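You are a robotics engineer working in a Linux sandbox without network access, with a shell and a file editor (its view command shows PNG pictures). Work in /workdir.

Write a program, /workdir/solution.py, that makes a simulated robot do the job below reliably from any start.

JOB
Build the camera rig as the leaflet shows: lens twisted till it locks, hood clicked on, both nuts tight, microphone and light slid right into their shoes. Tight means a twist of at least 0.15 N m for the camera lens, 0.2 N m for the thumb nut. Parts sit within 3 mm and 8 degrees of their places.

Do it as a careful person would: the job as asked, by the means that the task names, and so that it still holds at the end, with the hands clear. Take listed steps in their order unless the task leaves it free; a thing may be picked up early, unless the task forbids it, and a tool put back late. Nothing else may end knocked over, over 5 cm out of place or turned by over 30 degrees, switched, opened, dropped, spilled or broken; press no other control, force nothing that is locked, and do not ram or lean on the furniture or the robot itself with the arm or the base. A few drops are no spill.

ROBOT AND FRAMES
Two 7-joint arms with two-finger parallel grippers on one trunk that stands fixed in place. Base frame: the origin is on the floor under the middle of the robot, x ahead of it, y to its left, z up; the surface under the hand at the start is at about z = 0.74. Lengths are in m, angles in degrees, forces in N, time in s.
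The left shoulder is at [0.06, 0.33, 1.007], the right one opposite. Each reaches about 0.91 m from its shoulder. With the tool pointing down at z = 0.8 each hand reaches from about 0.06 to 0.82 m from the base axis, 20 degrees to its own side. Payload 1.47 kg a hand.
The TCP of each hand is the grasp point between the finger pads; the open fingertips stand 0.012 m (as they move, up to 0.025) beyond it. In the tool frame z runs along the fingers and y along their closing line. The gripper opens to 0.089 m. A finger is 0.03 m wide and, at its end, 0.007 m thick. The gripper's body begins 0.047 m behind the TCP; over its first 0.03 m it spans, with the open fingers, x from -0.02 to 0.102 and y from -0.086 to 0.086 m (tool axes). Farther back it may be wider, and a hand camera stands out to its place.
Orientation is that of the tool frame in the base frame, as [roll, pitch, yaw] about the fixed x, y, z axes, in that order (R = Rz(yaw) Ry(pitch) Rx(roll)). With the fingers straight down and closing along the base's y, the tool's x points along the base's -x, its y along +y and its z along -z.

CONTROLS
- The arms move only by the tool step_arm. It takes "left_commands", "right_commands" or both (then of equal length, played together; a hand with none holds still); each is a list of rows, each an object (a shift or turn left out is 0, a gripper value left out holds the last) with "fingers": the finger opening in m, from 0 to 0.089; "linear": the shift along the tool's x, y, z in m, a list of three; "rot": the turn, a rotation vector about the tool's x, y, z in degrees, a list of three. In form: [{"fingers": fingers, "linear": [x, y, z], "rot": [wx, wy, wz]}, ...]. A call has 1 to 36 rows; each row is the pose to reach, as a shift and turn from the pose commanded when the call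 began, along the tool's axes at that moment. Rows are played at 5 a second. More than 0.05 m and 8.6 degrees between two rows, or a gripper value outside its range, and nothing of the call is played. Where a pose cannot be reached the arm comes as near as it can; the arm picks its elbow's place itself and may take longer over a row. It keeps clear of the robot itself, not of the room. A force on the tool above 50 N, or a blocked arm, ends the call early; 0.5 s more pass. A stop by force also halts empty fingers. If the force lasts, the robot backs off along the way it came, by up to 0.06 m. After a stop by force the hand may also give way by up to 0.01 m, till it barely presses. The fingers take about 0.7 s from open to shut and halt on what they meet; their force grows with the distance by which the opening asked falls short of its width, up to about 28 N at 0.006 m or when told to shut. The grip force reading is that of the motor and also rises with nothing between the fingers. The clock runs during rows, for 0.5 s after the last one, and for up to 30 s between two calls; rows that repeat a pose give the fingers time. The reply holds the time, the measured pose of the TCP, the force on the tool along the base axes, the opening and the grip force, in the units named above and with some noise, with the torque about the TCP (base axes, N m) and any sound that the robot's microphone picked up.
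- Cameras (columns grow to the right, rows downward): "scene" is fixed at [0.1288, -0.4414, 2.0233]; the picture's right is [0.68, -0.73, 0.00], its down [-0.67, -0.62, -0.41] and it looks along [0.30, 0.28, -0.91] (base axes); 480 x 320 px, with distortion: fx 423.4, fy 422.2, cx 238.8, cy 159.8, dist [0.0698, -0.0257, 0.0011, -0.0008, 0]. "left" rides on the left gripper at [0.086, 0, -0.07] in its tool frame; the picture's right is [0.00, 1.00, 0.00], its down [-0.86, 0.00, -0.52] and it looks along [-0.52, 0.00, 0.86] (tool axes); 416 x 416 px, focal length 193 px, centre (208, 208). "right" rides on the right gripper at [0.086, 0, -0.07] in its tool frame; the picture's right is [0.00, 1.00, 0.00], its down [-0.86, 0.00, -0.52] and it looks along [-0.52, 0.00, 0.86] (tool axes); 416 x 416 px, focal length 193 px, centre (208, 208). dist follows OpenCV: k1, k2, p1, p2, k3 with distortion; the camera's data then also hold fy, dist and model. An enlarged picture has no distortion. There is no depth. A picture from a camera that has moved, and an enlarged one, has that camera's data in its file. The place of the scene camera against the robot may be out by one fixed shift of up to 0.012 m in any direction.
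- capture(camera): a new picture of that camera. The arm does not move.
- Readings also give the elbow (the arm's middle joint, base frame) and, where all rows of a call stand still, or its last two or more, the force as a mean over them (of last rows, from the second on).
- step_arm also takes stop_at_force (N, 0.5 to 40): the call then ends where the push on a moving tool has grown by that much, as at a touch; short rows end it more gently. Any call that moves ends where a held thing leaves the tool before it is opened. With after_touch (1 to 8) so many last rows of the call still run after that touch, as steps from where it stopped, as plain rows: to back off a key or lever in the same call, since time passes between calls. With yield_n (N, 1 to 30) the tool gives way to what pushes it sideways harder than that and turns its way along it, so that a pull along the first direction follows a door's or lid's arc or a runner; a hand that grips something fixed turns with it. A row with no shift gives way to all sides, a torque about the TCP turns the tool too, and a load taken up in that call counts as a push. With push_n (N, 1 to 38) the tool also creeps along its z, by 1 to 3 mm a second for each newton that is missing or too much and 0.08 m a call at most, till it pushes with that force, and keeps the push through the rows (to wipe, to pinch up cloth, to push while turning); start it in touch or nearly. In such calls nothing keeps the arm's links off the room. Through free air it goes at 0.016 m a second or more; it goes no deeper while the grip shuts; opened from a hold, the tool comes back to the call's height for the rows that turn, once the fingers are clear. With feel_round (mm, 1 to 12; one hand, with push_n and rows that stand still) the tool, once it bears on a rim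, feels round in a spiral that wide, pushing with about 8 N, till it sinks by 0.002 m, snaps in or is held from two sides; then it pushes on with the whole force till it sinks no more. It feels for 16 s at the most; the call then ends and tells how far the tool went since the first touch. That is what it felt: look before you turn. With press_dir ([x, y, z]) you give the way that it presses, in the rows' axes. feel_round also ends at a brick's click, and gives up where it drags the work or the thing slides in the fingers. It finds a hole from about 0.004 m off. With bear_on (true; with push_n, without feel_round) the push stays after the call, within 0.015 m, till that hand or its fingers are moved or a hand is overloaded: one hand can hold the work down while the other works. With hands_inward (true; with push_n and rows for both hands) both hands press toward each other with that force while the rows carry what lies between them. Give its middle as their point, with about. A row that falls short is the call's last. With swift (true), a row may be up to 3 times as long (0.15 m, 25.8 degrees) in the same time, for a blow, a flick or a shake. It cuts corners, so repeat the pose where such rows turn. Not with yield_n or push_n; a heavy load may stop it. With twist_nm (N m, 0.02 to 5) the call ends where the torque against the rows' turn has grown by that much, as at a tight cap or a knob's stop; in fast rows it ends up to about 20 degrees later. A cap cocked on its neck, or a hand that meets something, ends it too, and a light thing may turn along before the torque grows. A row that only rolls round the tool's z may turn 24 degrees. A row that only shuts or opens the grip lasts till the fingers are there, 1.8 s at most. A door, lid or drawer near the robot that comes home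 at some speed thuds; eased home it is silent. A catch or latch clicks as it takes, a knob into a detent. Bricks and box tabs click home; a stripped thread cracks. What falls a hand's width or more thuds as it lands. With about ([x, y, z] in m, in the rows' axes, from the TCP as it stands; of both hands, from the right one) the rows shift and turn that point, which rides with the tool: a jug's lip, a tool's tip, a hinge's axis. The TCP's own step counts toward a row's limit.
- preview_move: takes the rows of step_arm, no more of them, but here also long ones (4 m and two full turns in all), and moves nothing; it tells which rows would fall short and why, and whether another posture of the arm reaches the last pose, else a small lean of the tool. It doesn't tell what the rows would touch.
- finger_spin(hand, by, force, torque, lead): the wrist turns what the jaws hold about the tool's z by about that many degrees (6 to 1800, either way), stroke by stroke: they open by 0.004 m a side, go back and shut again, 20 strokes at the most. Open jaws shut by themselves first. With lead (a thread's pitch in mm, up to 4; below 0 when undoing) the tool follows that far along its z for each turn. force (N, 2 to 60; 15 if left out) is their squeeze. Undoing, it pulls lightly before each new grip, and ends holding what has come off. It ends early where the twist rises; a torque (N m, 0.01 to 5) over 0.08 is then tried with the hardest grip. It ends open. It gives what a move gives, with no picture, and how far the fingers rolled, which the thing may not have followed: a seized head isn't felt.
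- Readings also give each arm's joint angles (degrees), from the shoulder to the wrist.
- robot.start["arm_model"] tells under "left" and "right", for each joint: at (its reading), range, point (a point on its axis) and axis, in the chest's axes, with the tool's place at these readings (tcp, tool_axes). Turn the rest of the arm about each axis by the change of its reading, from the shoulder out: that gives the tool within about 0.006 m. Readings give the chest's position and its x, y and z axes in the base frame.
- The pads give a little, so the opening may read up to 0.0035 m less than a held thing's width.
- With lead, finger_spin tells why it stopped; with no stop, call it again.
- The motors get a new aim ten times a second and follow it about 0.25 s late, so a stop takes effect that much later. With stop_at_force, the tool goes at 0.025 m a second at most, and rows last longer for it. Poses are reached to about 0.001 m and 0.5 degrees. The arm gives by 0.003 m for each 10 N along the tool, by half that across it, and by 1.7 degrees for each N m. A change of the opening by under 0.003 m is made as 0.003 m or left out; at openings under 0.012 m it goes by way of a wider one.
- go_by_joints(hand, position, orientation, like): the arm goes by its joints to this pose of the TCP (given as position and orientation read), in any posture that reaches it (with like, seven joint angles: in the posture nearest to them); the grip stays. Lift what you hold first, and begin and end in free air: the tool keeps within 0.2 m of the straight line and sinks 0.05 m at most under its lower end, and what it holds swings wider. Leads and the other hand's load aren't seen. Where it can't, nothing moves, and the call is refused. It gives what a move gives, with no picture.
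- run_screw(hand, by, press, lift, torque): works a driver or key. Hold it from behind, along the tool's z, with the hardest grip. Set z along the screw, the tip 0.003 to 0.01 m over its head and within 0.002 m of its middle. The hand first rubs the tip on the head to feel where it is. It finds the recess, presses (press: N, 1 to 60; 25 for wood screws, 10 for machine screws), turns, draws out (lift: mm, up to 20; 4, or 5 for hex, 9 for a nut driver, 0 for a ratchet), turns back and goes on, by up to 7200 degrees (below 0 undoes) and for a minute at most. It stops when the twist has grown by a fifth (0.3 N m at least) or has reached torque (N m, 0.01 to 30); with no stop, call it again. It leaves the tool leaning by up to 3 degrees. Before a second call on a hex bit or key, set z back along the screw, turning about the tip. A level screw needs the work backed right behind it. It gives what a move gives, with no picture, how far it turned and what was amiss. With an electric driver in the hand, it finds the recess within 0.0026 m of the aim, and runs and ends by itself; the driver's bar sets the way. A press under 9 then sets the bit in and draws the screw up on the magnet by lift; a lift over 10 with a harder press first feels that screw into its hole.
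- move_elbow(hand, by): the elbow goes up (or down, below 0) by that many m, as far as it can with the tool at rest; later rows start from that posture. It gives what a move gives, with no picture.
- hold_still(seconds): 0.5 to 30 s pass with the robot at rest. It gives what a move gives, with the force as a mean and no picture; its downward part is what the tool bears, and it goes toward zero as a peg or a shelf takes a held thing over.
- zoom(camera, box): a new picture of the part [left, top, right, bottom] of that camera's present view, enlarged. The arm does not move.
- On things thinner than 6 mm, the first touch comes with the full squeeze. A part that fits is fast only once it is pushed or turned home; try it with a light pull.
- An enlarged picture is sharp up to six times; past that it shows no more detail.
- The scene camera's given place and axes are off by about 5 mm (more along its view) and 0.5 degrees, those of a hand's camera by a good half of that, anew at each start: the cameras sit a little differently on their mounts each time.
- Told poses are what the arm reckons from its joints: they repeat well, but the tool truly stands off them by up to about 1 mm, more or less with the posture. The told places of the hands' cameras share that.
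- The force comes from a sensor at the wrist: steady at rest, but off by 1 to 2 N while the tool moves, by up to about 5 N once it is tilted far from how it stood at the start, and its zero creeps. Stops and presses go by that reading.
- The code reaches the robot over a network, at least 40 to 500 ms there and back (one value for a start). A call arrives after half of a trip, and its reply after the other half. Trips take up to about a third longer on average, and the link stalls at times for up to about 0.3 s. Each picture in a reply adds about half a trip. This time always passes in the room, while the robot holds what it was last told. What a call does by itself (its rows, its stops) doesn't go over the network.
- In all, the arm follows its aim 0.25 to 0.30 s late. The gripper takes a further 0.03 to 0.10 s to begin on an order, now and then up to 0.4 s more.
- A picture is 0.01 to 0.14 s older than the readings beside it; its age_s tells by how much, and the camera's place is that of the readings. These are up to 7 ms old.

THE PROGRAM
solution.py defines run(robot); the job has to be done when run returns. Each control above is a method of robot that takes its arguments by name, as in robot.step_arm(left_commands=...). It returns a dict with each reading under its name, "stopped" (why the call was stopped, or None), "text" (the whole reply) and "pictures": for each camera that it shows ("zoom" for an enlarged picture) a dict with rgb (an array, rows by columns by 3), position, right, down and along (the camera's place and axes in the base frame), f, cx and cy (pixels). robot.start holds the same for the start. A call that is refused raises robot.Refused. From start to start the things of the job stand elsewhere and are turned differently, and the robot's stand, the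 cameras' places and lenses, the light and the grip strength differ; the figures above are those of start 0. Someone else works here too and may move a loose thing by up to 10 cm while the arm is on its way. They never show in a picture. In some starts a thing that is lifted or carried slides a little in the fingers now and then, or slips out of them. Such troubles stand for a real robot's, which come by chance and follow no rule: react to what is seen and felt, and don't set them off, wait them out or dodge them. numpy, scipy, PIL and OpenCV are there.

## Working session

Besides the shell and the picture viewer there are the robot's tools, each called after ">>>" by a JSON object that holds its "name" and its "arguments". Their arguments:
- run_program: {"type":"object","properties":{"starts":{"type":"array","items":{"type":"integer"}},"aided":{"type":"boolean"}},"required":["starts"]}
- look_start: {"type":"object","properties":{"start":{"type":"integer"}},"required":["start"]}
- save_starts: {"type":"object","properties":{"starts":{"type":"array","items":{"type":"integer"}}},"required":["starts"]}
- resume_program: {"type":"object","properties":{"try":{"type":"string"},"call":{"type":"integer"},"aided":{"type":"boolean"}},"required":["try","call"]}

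Start 0 reads:
t: 0.0
left_position: [0.3866, 0.0635, 1.0833]
left_orientation: [179.9, -0.1, -179.9]
left_force: [0.0, 0.0, 0.0]
left_ft_torque: [0.0, 0.0, 0.0]
left_finger_gap: 0.0888
left_gripper_force: 0.1
left_joint angles: [34.7, -11.0, 4.0, 109.5, 0.8, 81.6, -141.4]
left_elbow: [0.054, 0.33, 1.3049]
right_position: [0.4255, -0.2918, 1.0492]
right_orientation: [-180.0, -0.1, 180.0]
right_force: [0.0, 0.0, 0.0]
right_ft_torque: [0.0, 0.0, 0.0]
right_finger_gap: 0.0888
right_gripper_force: 0.1
right_joint angles: [62.5, -32.8, -43.7, 123.8, -22.2, 81.9, -153.0]
right_elbow: [0.034, -0.4589, 1.2741]
chest position: [0.0001, 0.0, 1.007]
chest axes: [[1.0, 0.0004, 0.0], [-0.0004, 1.0, 0.0], [0.0, 0.0, 1.0]]
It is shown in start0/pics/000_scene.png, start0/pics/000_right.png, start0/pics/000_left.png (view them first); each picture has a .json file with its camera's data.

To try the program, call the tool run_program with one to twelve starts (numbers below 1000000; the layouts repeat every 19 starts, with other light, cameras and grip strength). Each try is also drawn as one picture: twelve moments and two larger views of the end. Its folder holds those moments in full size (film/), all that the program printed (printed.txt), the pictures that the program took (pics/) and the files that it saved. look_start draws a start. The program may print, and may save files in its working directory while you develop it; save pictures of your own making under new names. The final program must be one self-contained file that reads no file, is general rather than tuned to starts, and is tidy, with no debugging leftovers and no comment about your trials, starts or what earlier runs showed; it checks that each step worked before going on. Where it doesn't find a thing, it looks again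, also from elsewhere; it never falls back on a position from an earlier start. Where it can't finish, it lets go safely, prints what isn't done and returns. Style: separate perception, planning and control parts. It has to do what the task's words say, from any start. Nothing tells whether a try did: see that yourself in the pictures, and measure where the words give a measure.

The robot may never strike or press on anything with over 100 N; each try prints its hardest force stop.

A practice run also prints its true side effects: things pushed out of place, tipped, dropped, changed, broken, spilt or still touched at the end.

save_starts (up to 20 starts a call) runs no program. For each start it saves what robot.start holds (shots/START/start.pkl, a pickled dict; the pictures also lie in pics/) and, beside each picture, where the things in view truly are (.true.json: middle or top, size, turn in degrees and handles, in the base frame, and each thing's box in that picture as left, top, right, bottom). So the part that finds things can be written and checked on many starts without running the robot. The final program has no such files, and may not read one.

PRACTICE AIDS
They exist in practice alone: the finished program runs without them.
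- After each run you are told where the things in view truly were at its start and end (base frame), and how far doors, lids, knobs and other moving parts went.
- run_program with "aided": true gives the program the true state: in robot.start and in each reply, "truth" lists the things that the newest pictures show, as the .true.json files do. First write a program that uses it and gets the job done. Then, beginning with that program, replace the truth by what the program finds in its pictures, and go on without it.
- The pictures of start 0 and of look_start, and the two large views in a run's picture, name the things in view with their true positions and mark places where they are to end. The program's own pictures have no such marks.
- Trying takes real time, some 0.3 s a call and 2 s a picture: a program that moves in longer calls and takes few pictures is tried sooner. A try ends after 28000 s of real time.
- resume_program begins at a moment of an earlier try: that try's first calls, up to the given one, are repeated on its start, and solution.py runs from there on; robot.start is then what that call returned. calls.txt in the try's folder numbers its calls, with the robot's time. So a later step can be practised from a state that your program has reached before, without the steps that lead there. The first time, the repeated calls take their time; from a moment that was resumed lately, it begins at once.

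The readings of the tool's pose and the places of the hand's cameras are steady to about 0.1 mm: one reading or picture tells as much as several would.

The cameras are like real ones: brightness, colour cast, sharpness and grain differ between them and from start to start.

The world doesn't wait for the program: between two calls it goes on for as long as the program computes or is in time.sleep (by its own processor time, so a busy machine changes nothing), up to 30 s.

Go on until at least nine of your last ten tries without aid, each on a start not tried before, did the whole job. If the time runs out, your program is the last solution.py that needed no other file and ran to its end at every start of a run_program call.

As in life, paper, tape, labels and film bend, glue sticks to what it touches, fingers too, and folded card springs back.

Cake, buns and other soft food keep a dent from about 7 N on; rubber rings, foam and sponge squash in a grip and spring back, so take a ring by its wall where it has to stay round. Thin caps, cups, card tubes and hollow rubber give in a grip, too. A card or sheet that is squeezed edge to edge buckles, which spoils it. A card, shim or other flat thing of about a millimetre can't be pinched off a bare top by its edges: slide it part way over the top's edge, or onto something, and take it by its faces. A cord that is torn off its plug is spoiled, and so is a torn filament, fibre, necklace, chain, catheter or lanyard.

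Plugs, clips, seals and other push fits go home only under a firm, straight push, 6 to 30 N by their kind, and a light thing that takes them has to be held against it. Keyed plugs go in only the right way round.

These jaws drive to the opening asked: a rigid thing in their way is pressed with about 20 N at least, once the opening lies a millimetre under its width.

```bash
cd /workdir; ls -laR . | head -50; for f in start0/pics/*.json; do echo $f; cat $f; echo; done; nproc; free -g; python3 -c "import cv2, scipy, numpy; print(cv2.__version__, scipy.__version__, numpy.__version__)"; pip list 2>/dev/null
```

```text
.:
total 16
drwxr-xr-x  4 agent agent 4096 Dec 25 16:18 .
drwxr-xr-x 22 root  root  4096 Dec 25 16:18 ..
drwxr-xr-x  2 agent agent 4096 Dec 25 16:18 pics
drwxr-xr-x  3 agent agent 4096 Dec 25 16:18 start0

./pics:
total 8
drwxr-xr-x 2 agent agent 4096 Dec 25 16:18 .
drwxr-xr-x 4 agent agent 4096 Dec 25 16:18 ..

./start0:
total 12
drwxr-xr-x 3 agent agent 4096 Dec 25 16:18 .
drwxr-xr-x 4 agent agent 4096 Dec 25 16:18 ..
drwxr-xr-x 2 agent agent 4096 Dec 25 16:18 pics

./start0/pics:
total 764
drwxr-xr-x 2 agent agent   4096 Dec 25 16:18 .
drwxr-xr-x 3 agent agent   4096 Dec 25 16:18 ..
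-rw-r--r-- 1 agent agent    193 Jan  1  1970 000_left.json
-rw-r--r-- 1 agent agent 277818 Jan  1  1970 000_left.png
-rw-r--r-- 1 agent agent    197 Jan  1  1970 000_right.json
-rw-r--r-- 1 agent agent 243130 Jan  1  1970 000_right.png
-rw-r--r-- 1 agent agent    278 Jan  1  1970 000_scene.json
-rw-r--r-- 1 agent agent 236608 Jan  1  1970 000_scene.png
start0/pics/000_left.json
{"position": [0.3007, 0.0626, 1.1532], "right": [-0.0015, 1.0, 0.0024], "down": [0.8573, -0.0, 0.5149], "along": [0.5149, 0.0028, -0.8572], "f": 193.0, "cx": 208.0, "cy": 208.0, "age_s": 0.049}
start0/pics/000_right.json
{"position": [0.3397, -0.2915, 1.1188], "right": [-0.0001, 1.0, 0.0005], "down": [0.8569, -0.0001, 0.5156], "along": [0.5156, 0.0005, -0.8569], "f": 193.0, "cx": 208.0, "cy": 208.0, "age_s": 0.034}
start0/pics/000_scene.json
{"position": [0.1288, -0.4414, 2.0233], "right": [0.6822, -0.7312, 0.0], "down": [-0.6669, -0.6222, -0.4101], "along": [0.2998, 0.2797, -0.9121], "f": 423.4, "cx": 238.8, "cy": 159.8, "fy": 422.2, "dist": [0.0698, -0.0257, 0.0011, -0.0008, 0], "model": "radial", "age_s": 0.038}
2
               total        used        free      shared  buff/cache   available
Mem:               3           0           3           0           0           3
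Swap:              0           0           0
4.12.0 1.16.1 2.3.5
```

View /workdir/start0/pics/000_scene.png

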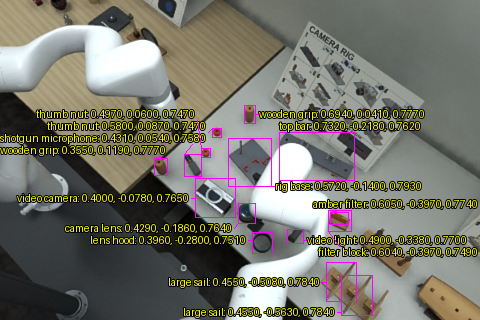

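View /workdir/start0/pics/000_right.png

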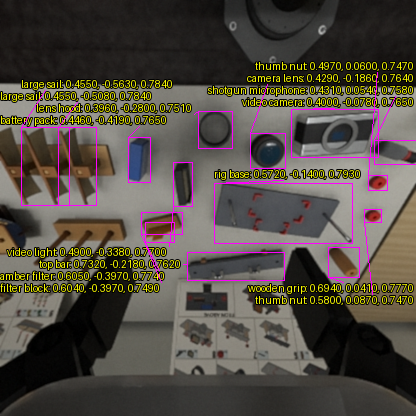

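View /workdir/start0/pics/000_left.png

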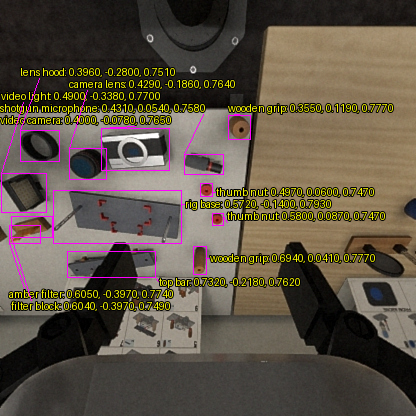

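>>> {"name": "save_starts", "arguments": {"starts": [0,1,2,3,4,5,6,7,8,9,10,11,12,13,14,15,16,17,18]}}

```text
shots/0: start.pkl, pics/000_scene.true.json, pics/000_right.true.json, pics/000_left.true.json
shots/1: start.pkl, pics/000_scene.true.json, pics/000_right.true.json, pics/000_left.true.json
shots/2: start.pkl, pics/000_scene.true.json, pics/000_right.true.json, pics/000_left.true.json
shots/3: start.pkl, pics/000_scene.true.json, pics/000_right.true.json, pics/000_left.true.json
shots/4: start.pkl, pics/000_scene.true.json, pics/000_right.true.json, pics/000_left.true.json
shots/5: start.pkl, pics/000_scene.true.json, pics/000_right.true.json, pics/000_left.true.json
shots/6: start.pkl, pics/000_scene.true.json, pics/000_right.true.json, pics/000_left.true.json
shots/7: start.pkl, pics/000_scene.true.json, pics/000_right.true.json, pics/000_left.true.json
shots/8: start.pkl, pics/000_scene.true.json, pics/000_right.true.json, pics/000_left.true.json
shots/9: start.pkl, pics/000_scene.true.json, pics/000_right.true.json, pics/000_left.true.json
shots/10: start.pkl, pics/000_scene.true.json, pics/000_right.true.json, pics/000_left.true.json
shots/11: start.pkl, pics/000_scene.true.json, pics/000_right.true.json, pics/000_left.true.json
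shots/12: start.pkl, pics/000_scene.true.json, pics/000_right.true.json, pics/000_left.true.json
shots/13: start.pkl, pics/000_scene.true.json, pics/000_right.true.json, pics/000_left.true.json
shots/14: start.pkl, pics/000_scene.true.json, pics/000_right.true.json, pics/000_left.true.json
shots/15: start.pkl, pics/000_scene.true.json, pics/000_right.true.json, pics/000_left.true.json
shots/16: start.pkl, pics/000_scene.true.json, pics/000_right.true.json, pics/000_left.true.json
shots/17: start.pkl, pics/000_scene.true.json, pics/000_right.true.json, pics/000_left.true.json
shots/18: start.pkl, pics/000_scene.true.json, pics/000_right.true.json, pics/000_left.true.json
```

```bash
cd /workdir; cat > solution.py <<'EOF'
import numpy as np
from PIL import Image
def run(robot):
    print({k:(v if k!='pictures' else list(v)) for k,v in robot.start.items()})
    for i,b in enumerate([[260,15,420,135],[290,20,370,80],[265,50,345,110],[320,55,400,115],[300,80,380,140],[340,80,420,140],[150,100,310,220],[190,150,350,270]]):
        r=robot.zoom(camera='scene',box=b)
        p=r['pictures']['zoom']
        print(p['rgb'].shape,{k:v for k,v in p.items() if k!='rgb'})
    print(r['text'])
EOF
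```

```text
(no output)
```

>>> {"name": "run_program", "arguments": {"starts": [0], "aided": true}}

```text
start 0: the program ran to its end; ended at 2 s after 8 calls; force stops 0; side effects: none; picture: runs/002_start0/film.png
truly, at the start (base frame, m): rig base middle [0.572, -0.14, 0.793], turned -99.0 degrees; video camera middle [0.4, -0.078, 0.765], turned -86.0 degrees; battery pack middle [0.446, -0.419, 0.765], turned 166.0 degrees; top bar middle [0.732, -0.218, 0.762], turned -79.0 degrees; wooden grip middle [0.694, 0.041, 0.777], turned -29.0 degrees; wooden grip middle [0.355, 0.119, 0.777], turned -145.0 degrees; shotgun microphone middle [0.431, 0.054, 0.758], turned -16.0 degrees; video light middle [0.49, -0.338, 0.77], turned -176.0 degrees; amber filter middle [0.605, -0.397, 0.774], turned -74.0 degrees; camera lens middle [0.429, -0.186, 0.764], turned -81.0 degrees; lens hood middle [0.396, -0.28, 0.751], turned -34.0 degrees; thumb nut middle [0.58, 0.087, 0.747], turned -43.0 degrees; thumb nut middle [0.497, 0.06, 0.747], turned 124.0 degrees; large sail middle [0.455, -0.508, 0.784], turned -90.0 degrees; filter block middle [0.604, -0.397, 0.749], turned -74.0 degrees; large sail middle [0.455, -0.563, 0.784], turned -90.0 degrees
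truly, at the end (base frame, m): rig base middle [0.572, -0.14, 0.793], turned -99.0 degrees; video camera middle [0.4, -0.078, 0.765], turned -86.0 degrees; battery pack middle [0.446, -0.419, 0.765], turned 166.0 degrees; top bar middle [0.732, -0.218, 0.762], turned -79.0 degrees; wooden grip middle [0.694, 0.041, 0.777], turned -29.0 degrees; wooden grip middle [0.355, 0.119, 0.777], turned -145.0 degrees; shotgun microphone middle [0.431, 0.054, 0.758], turned -16.0 degrees; video light middle [0.49, -0.338, 0.77], turned -176.0 degrees; amber filter middle [0.605, -0.397, 0.774], turned -74.0 degrees; camera lens middle [0.429, -0.186, 0.764], turned -81.0 degrees; lens hood middle [0.396, -0.28, 0.751], turned -34.0 degrees; thumb nut middle [0.58, 0.087, 0.747], turned -43.0 degrees; thumb nut middle [0.497, 0.06, 0.747], turned 124.0 degrees; large sail middle [0.455, -0.508, 0.784], turned -90.0 degrees; filter block middle [0.604, -0.397, 0.749], turned -74.0 degrees; large sail middle [0.455, -0.563, 0.784], turned -90.0 degrees
 -0.3263, 0.2889], [0.358, -0.3263, 0.2889], [0.4256, -0.2918, 0.1918]], 'axis': [[0.0, 0.0, 1.0], [-0.8868, 0.4622, 0.0], [-0.2501, -0.4798, 0.841], [-0.3728, 0.8493, 0.3737], [0.8815, 0.4499, -0.1431], [-0.4546, 0.8907, 0.0], [-0.0013, -0.0006, -1.0]], 'slides': [False, False, False, False, False, False, False], 'tcp': [0.4254, -0.2919, 0.042], 'tool_axes': [[-1.0, 0.0, 0.0013], [0.0, 1.0, -0.0006], [-0.0013, -0.0006, -1.0]]}}}
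(320, 480, 3) {'position': array([ 0.1288, -0.4414,  2.0233]), 'right': array([ 0.6822, -0.7312,  0.    ]), 'down': array([-0.6669, -0.6222, -0.4101]), 'along': array([ 0.2998,  0.2797, -0.9121]), 'f': 1133.2, 'cx': -28.2, 'cy': 386.0, 'age_s': 0.048}
(320, 480, 3) {'position': array([ 0.1288, -0.4414,  2.0233]), 'right': array([ 0.6822, -0.7312,  0.    ]), 'down': array([-0.6669, -0.6222, -0.4101]), 'along': array([ 0.2998,  0.2797, -0.9121]), 'f': 2266.4, 'cx': -244.8, 'cy': 745.4, 'age_s': 0.052}
(320, 480, 3) {'position': array([ 0.1288, -0.4414,  2.0233]), 'right': array([ 0.6822, -0.7312,  0.    ]), 'down': array([-0.6669, -0.6222, -0.4101]), 'along': array([ 0.2998,  0.2797, -0.9121]), 'f': 2260.4, 'cx': -112.2, 'cy': 585.6, 'age_s': 0.025}
(320, 480, 3) {'position': array([ 0.1288, -0.4414,  2.0233]), 'right': array([ 0.6822, -0.7312,  0.    ]), 'down': array([-0.6669, -0.6222, -0.4101]), 'along': array([ 0.2998,  0.2797, -0.9121]), 'f': 2257.4, 'cx': -401.4, 'cy': 557.4, 'age_s': 0.055}
(320, 480, 3) {'position': array([ 0.1288, -0.4414,  2.0233]), 'right': array([ 0.6822, -0.7312,  0.    ]), 'down': array([-0.6669, -0.6222, -0.4101]), 'along': array([ 0.2998,  0.2797, -0.9121]), 'f': 2257.4, 'cx': -296.9, 'cy': 425.4, 'age_s': 0.028}
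(320, 480, 3) {'position': array([ 0.1288, -0.4414,  2.0233]), 'right': array([ 0.6822, -0.7312,  0.    ]), 'down': array([-0.6669, -0.6222, -0.4101]), 'along': array([ 0.2998,  0.2797, -0.9121]), 'f': 2260.4, 'cx': -507.5, 'cy': 425.2, 'age_s': 0.035}
(320, 480, 3) {'position': array([ 0.1288, -0.4414,  2.0233]), 'right': array([ 0.6822, -0.7312,  0.    ]), 'down': array([-0.6669, -0.6222, -0.4101]), 'along': array([ 0.2998,  0.2797, -0.9121]), 'f': 1127.2, 'cx': 263.0, 'cy': 159.5, 'age_s': 0.052}
(320, 480, 3) {'position': array([ 0.1288, -0.4414,  2.0233]), 'right': array([ 0.6822, -0.7312,  0.    ]), 'down': array([-0.6669, -0.6222, -0.4101]), 'along': array([ 0.2998,  0.2797, -0.9121]), 'f': 1131.7, 'cx': 157.0, 'cy': 26.2, 'age_s': 0.045}
2.67 times; it has an f, cx and cy of its own
```

```bash
cd /workdir; ls -R runs | head -60; cat runs/002_start0/printed.txt | head -c 7000; echo; cat runs/002_start0/calls.txt; cat shots/0/pics/000_scene.true.json
```

```text
runs:
002_start0

runs/002_start0:
calls.txt
film
film.png
pics
printed.txt
solution.py

runs/002_start0/film:
00_0s.png
01_0s.png
02_0s.png
03_0s.png
04_0s.png
05_0s.png
06_2s.png
07_2s.png
08_2s.png
09_2s.png
10_2s.png
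11_2s.png

runs/002_start0/pics:
000_left.json
000_left.png
000_right.json
000_right.png
000_scene.json
000_scene.png
001_zoom.json
001_zoom.png
002_zoom.json
002_zoom.png
003_zoom.json
003_zoom.png
004_zoom.json
004_zoom.png
005_zoom.json
005_zoom.png
006_zoom.json
006_zoom.png
007_zoom.json
007_zoom.png
008_zoom.json
008_zoom.png
{'stopped': None, 'text': 't: 0.0\nleft_position: [0.3866, 0.0635, 1.0833]\nleft_orientation: [179.9, -0.1, -179.9]\nleft_force: [0.0, 0.0, 0.0]\nleft_ft_torque: [0.0, 0.0, 0.0]\nleft_finger_gap: 0.0888\nleft_gripper_force: 0.1\nleft_joint angles: [34.7, -11.0, 4.0, 109.5, 0.8, 81.6, -141.4]\nleft_elbow: [0.054, 0.33, 1.3049]\nright_position: [0.4255, -0.2918, 1.0492]\nright_orientation: [-180.0, -0.1, 180.0]\nright_force: [0.0, 0.0, 0.0]\nright_ft_torque: [0.0, 0.0, 0.0]\nright_finger_gap: 0.0888\nright_gripper_force: 0.1\nright_joint angles: [62.5, -32.8, -43.7, 123.8, -22.2, 81.9, -153.0]\nright_elbow: [0.034, -0.4589, 1.2741]\nchest position: [0.0001, 0.0, 1.007]\nchest axes: [[1.0, 0.0004, 0.0], [-0.0004, 1.0, 0.0], [0.0, 0.0, 1.0]]', 't': 0.0, 'left_position': [0.3866, 0.0635, 1.0833], 'left_orientation': [179.9, -0.1, -179.9], 'left_force': [0.0, 0.0, 0.0], 'left_ft_torque': [0.0, 0.0, 0.0], 'left_finger_gap': 0.0888, 'left_gripper_force': 0.1, 'left_joint angles': [34.7, -11.0, 4.0, 109.5, 0.8, 81.6, -141.4], 'left_elbow': [0.054, 0.33, 1.3049], 'right_position': [0.4255, -0.2918, 1.0492], 'right_orientation': [-180.0, -0.1, 180.0], 'right_force': [0.0, 0.0, 0.0], 'right_ft_torque': [0.0, 0.0, 0.0], 'right_finger_gap': 0.0888, 'right_gripper_force': 0.1, 'right_joint angles': [62.5, -32.8, -43.7, 123.8, -22.2, 81.9, -153.0], 'right_elbow': [0.034, -0.4589, 1.2741], 'chest position': [0.0001, 0.0, 1.007], 'chest axes': [[1.0, 0.0004, 0.0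], [-0.0004, 1.0, 0.0], [0.0, 0.0, 1.0]], 'truth': [{'name': 'rig base', 'centre': [0.572, -0.14, 0.793], 'size': [0.26, 0.105, 0.107], 'yaw': -99.0, 'tilt': 0, 'foot_top_z': [0.74, 0.847]}, {'name': 'video camera', 'centre': [0.4, -0.078, 0.765], 'size': [0.112, 0.068, 0.05], 'yaw': -86.0, 'tilt': 0, 'foot_top_z': [0.74, 0.79]}, {'name': 'battery pack', 'centre': [0.446, -0.419, 0.765], 'size': [0.068, 0.022, 0.05], 'yaw': 166.0, 'tilt': 0, 'foot_top_z': [0.74, 0.79]}, {'name': 'top bar', 'centre': [0.732, -0.218, 0.762], 'size': [0.25, 0.05, 0.016], 'yaw': -79.0, 'tilt': 0, 'foot_top_z': [0.754, 0.77]}, {'name': 'wooden grip', 'centre': [0.694, 0.041, 0.777], 'size': [0.032, 0.03, 0.074], 'yaw': -29.0, 'tilt': 0, 'foot_top_z': [0.74, 0.814]}, {'name': 'wooden grip', 'centre': [0.355, 0.119, 0.777], 'size': [0.032, 0.03, 0.074], 'yaw': -145.0, 'tilt': 0, 'foot_top_z': [0.74, 0.814]}, {'name': 'shotgun microphone', 'centre': [0.431, 0.054, 0.758], 'size': [0.026, 0.078, 0.036], 'yaw': -16.0, 'tilt': 0, 'foot_top_z': [0.74, 0.777]}, {'name': 'video light', 'centre': [0.49, -0.338, 0.77], 'size': [0.07, 0.024, 0.06], 'yaw': -176.0, 'tilt': 0, 'foot_top_z': [0.74, 0.8]}, {'name': 'amber filter', 'centre': [0.605, -0.397, 0.774], 'size': [0.062, 0.003, 0.06], 'yaw': -74.0, 'tilt': 2, 'foot_top_z': [0.744, 0.804]}, {'name': 'camera lens', 'centre': [0.429, -0.186, 0.764], 'size': [0.054, 0.054, 0.048], 'yaw': -81.0, 'tilt': 0, 'foot_top_z': [0.74, 0.788]}, {'name': 'lens hood', 'centre': [0.396, -0.28, 0.751], 'size': [0.058, 0.058, 0.022], 'yaw': -34.0, 'tilt': 0, 'foot_top_z': [0.74, 0.762]}, {'name': 'thumb nut', 'centre': [0.58, 0.087, 0.747], 'size': [0.027, 0.027, 0.014], 'yaw': -43.0, 'tilt': 0, 'foot_top_z': [0.74, 0.754]}, {'name': 'thumb nut', 'centre': [0.497, 0.06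, 0.747], 'size': [0.027, 0.027, 0.014], 'yaw': 124.0, 'tilt': 0, 'foot_top_z': [0.74, 0.754]}, {'name': 'large sail', 'centre': [0.455, -0.508, 0.784], 'size': [0.041, 0.128, 0.053], 'yaw': -90.0, 'tilt': 0, 'foot_top_z': [0.758, 0.811]}, {'name': 'filter block', 'centre': [0.604, -0.397, 0.749], 'size': [0.084, 0.036, 0.018], 'yaw': -74.0, 'tilt': 0, 'foot_top_z': [0.74, 0.758]}, {'name': 'large sail', 'centre': [0.455, -0.563, 0.784], 'size': [0.041, 0.128, 0.053], 'yaw': -90.0, 'tilt': 0, 'foot_top_z': [0.758, 0.811]}], 'pictures': ['scene', 'right', 'left'], 'arm_model': {'left': {'at': [34.74, -10.98, 4.0, 109.5, 0.77, 81.6, -141.37], 'range': [[-175.0, 175.0], [-116.0, 118.0], [-175.0, 175.0], [-3.0, 181.0], [-175.0, 175.0], [-95.0, 178.0], [-175.0, 175.0]], 'point': [[0.06, 0.33, 0.0], [0.06, 0.33, 0.0], [0.0142, 0.3618, 0.2876], [0.0543, 0.3295, 0.2976], [0.3276, 0.1104, 0.3233], [0.3276, 0.1104, 0.3233], [0.3868, 0.0632, 0.2261]], 'axis': [[0.0, 0.0, -1.0], [0.5699, 0.8217, 0.0], [0.1565, -0.1085, -0.9817], [0.6247, 0.7807, 0.0133], [-0.7734, 0.6163, 0.1486], [0.6232, 0.7821, -0.0001], [0.0021, -0.0015, 1.0]], 'slides': [False, False, False, False, False, False, False], 'tcp': [0.3865, 0.0634, 0.0763], 'tool_axes': [[-1.0, -0.0014, 0.0021], [-0.0014, 1.0, 0.0015], [-0.0021, 0.0015, -1.0]]}, 'right': {'at': [62.47, -32.76, -43.69, 123.83, -22.18, 81.85, -152.96], 'range': [[-175.0, 175.0], [-116.0, 118.0], [-175.0, 175.0], [-3.0, 181.0], [-175.0, 175.0], [-95.0, 178.0], [-175.0, 175.0]], 'point': [[0.06, -0.33, 0.0], [0.06, -0.33, 0.0], [-0.0133, -0.4706, 0.2464], [0.0336, -0.459, 0.267], [0.358, -0.3263, 0.2889], [0.358, -0.3263, 0.2889], [0.4256, -0.2918, 0.1918]], 'axis': [[0.0, 0.0, 1.0], [-0.8868, 0.4622, 0.0], [-0.2501, -0.4798, 0.841], [-0.3728, 0.8493, 0.3737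], [0.8815, 0.4499, -0.1431], [-0.4546, 0.8907, 0.0], [-0.0013, -0.0006, -1.0]], 'slides': [False, False, False, False, False, False, False], 'tcp': [0.4254, -0.2919, 0.042], 'tool_axes': [[-1.0, 0.0, 0.0013], [0.0, 1.0, -0.0006], [-0.0013, -0.0006, -1.0]]}}}
(320, 480, 3) {'position': array([ 0.1288, -0.4414,  2.0233]), 'right': array([ 0.6822, -0.7312,  0.    ]), 'down': array([-0.6669, -0.6222, -0.4101]), 'along': array([ 0.2998,  0.2797, -0.9121]), 'f': 1133.2, 'cx': -28.2, 'cy': 386.0, 'age_s': 0.048}
(320, 480, 3) {'position': array([ 0.1288, -0.4414,  2.0233]), 'right': array([ 0.6822, -0.7312,  0.    ]), 'down': array([-0.6669, -0.6222, -0.4101]), 'along': array([ 0.2998,  0.2797, -0.9121]), 'f': 2266.4, 'cx': -244.8, 'cy': 745.4, 'age_s': 0.052}
(320, 480, 3) {'position': array([ 0.1288, -0.4414,  2.0233]), 'right': array([ 0.6822, -0.7312,  0.    ]), 'down': array([-0.6669, -0.6222, -0.4101]), 'along': array([ 0.2998,  0.2797, -0.9121]), 'f': 2260.4, 'cx': -112.2, 'cy': 585.6, 'age_s': 0.025}
(320, 480, 3) {'position': array([ 0.1288, -0.4414,  2.0233]), 'right': array([ 0.6822, -0.7312,  0.    ]), 'down': array([-0.6669, -0.6222, -0.4101]), 'along': array([ 0.2998,  0.2797, -0.9121]), 'f': 2257.4, 'cx': -401.4, 'cy': 557.4, 'age_s': 0.055}
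(320, 480, 3) {'position': array([ 0.1288, -0.4414,  2.0233]), 'right': array([ 0.6822, -0.7312,  0.    ]), 'down': array([-0.6669, -0.6222, -0.4101]), 'along': array([ 0.2998,  0.2797, -0.9121]), 'f': 2257.4, 'cx': -296.9, 'cy': 425.4, 'age_s': 0.028}
(320, 480, 3) {'position': array([ 0.1288, -0.4414,  2.0233]), 'right': array([ 0.6822, -0.7312,  0.    ]), 'down': array([-0.6669, -0.6222, -0.4101]), 'along': array([ 0.2998,  0.2797, -0.9121]), 'f': 2260.4, 'cx': -507.5, 'cy': 425.2, 'age_s': 0.035}
(320, 480, 3) {'position': array([ 0.1288, -0.4414,  2.0233]), 'right': array([ 0.6822, -0.7312,  0.    ]), 'down': array([-0.6669, -0.6222, -0.4101
1 0.1 s zoom
2 0.4 s zoom
3 0.6 s zoom
4 0.8 s zoom
5 1.1 s zoom
6 1.4 s zoom
7 1.7 s zoom
8 1.9 s zoom
{"time_s": 0.0, "things": [{"name": "rig base", "centre": [0.572, -0.14, 0.793], "size": [0.26, 0.105, 0.107], "yaw": -99.0, "tilt": 0, "foot_top_z": [0.74, 0.847], "box": [228, 138, 271, 186]}, {"name": "video camera", "centre": [0.4, -0.078, 0.765], "size": [0.112, 0.068, 0.05], "yaw": -86.0, "tilt": 0, "foot_top_z": [0.74, 0.79], "box": [195, 178, 235, 217]}, {"name": "battery pack", "centre": [0.446, -0.419, 0.765], "size": [0.068, 0.022, 0.05], "yaw": 166.0, "tilt": 0, "foot_top_z": [0.74, 0.79]}, {"name": "top bar", "centre": [0.732, -0.218, 0.762], "size": [0.25, 0.05, 0.016], "yaw": -79.0, "tilt": 0, "foot_top_z": [0.754, 0.77], "box": [279, 132, 354, 180]}, {"name": "wooden grip", "centre": [0.694, 0.041, 0.777], "size": [0.032, 0.03, 0.074], "yaw": -29.0, "tilt": 0, "foot_top_z": [0.74, 0.814], "box": [244, 105, 255, 123]}, {"name": "wooden grip", "centre": [0.355, 0.119, 0.777], "size": [0.032, 0.03, 0.074], "yaw": -145.0, "tilt": 0, "foot_top_z": [0.74, 0.814], "box": [154, 158, 167, 175]}, {"name": "shotgun microphone",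 "centre": [0.431, 0.054, 0.758], "size": [0.026, 0.078, 0.036], "yaw": -16.0, "tilt": 0, "foot_top_z": [0.74, 0.777], "box": [184, 154, 201, 176]}, {"name": "video light", "centre": [0.49, -0.338, 0.77], "size": [0.07, 0.024, 0.06], "yaw": -176.0, "tilt": 0, "foot_top_z": [0.74, 0.8], "box": [287, 229, 303, 243]}, {"name": "amber filter", "centre": [0.605, -0.397, 0.774], "size": [0.062, 0.003, 0.06], "yaw": -74.0, "tilt": 2, "foot_top_z": [0.744, 0.804], "box": [330, 212, 348, 224]}, {"name": "camera lens", "centre": [0.429, -0.186, 0.764], "size": [0.054, 0.054, 0.048], "yaw": -81.0, "tilt": 0, "foot_top_z": [0.74, 0.788], "box": [238, 203, 255, 223]}, {"name": "lens hood", "centre": [0.396, -0.28, 0.751], "size": [0.058, 0.058, 0.022], "yaw": -34.0, "tilt": 0, "foot_top_z": [0.74, 0.762], "box": [252, 232, 272, 253]}, {"name": "thumb nut", "centre": [0.58, 0.087, 0.747], "size": [0.027, 0.027, 0.014], "yaw": -43.0, "tilt": 0, "foot_top_z": [0.74, 0.754], "box": [212, 128, 221, 137]}, {"name": "thumb nut", "centre": [0.497, 0.06, 0.747], "size": [0.027, 0.027, 0.014], "yaw": 124.0, "tilt": 0, "foot_top_z": [0.74, 0.754], "box": [201, 148, 210, 157]}, {"name": "large sail", "centre": [0.455, -0.508, 0.784], "size": [0.041, 0.128, 0.053], "yaw": -90.0, "tilt": 0, "foot_top_z": [0.758, 0.811], "box": [326, 262, 356, 301]}, {"name": "filter block", "centre": [0.604, -0.397, 0.749], "size": [0.084, 0.036, 0.018], "yaw": -74.0, "tilt": 0, "foot_top_z": [0.74, 0.758], "box": [328, 210, 351, 231]}, {"name": "large sail", "centre": [0.455, -0.563, 0.784], "size": [0.041, 0.128, 0.053], "yaw": -90.0, "tilt": 0, "foot_top_z": [0.758, 0.811], "box": [341, 275, 372, 315]}]}
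```

View /workdir/runs/002_start0/film.png

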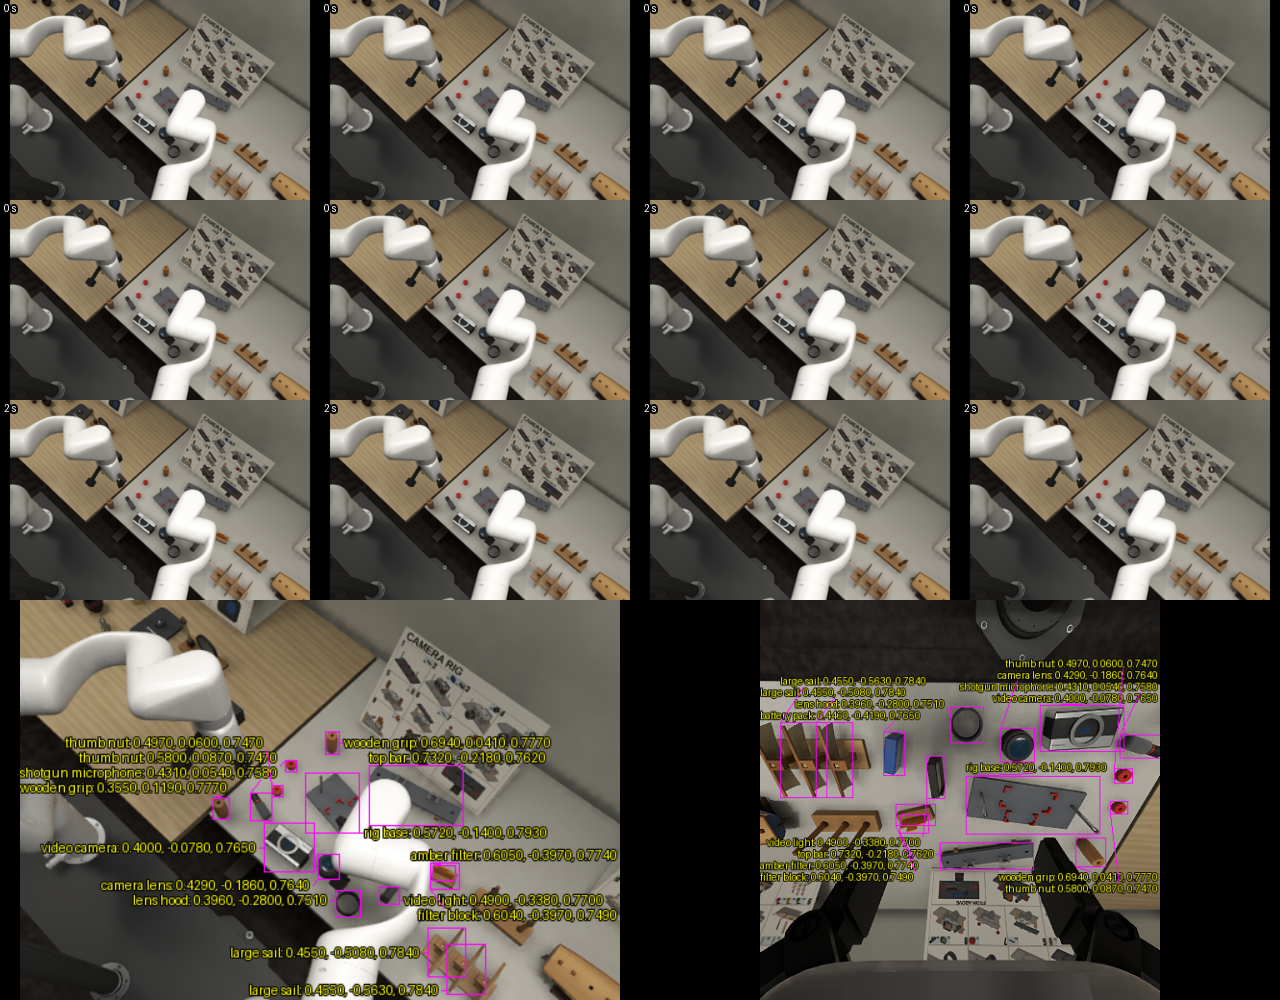

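```bash
cd /workdir; cat > mont.py <<'EOF'
import sys
from PIL import Image, ImageDraw
def mont(files,out,cols=2,scale=1.0):
    ims=[Image.open(f).convert('RGB') for f in files]
    ims=[i.resize((int(i.width*scale),int(i.height*scale)),Image.LANCZOS) for i in ims]
    w=max(i.width for i in ims);h=max(i.height for i in ims)
    rows=(len(ims)+cols-1)//cols
    M=Image.new('RGB',(w*cols,h*rows))
    d=ImageDraw.Draw(M)
    for k,i in enumerate(ims):
        M.paste(i,((k%cols)*w,(k//cols)*h))
        d.text(((k%cols)*w+2,(k//cols)*h+2),'/'.join(files[k].split('/')[-3:]).replace('/pics',''),fill=(255,255,0))
    M.save(out)
if __name__=='__main__':
    mont(sys.argv[4:],sys.argv[1],int(sys.argv[2]),float(sys.argv[3]))
EOF
python3 mont.py pics/m.png 2 1.6 runs/002_start0/pics/00[1-6]_zoom.png
```

```text
(no output)
```

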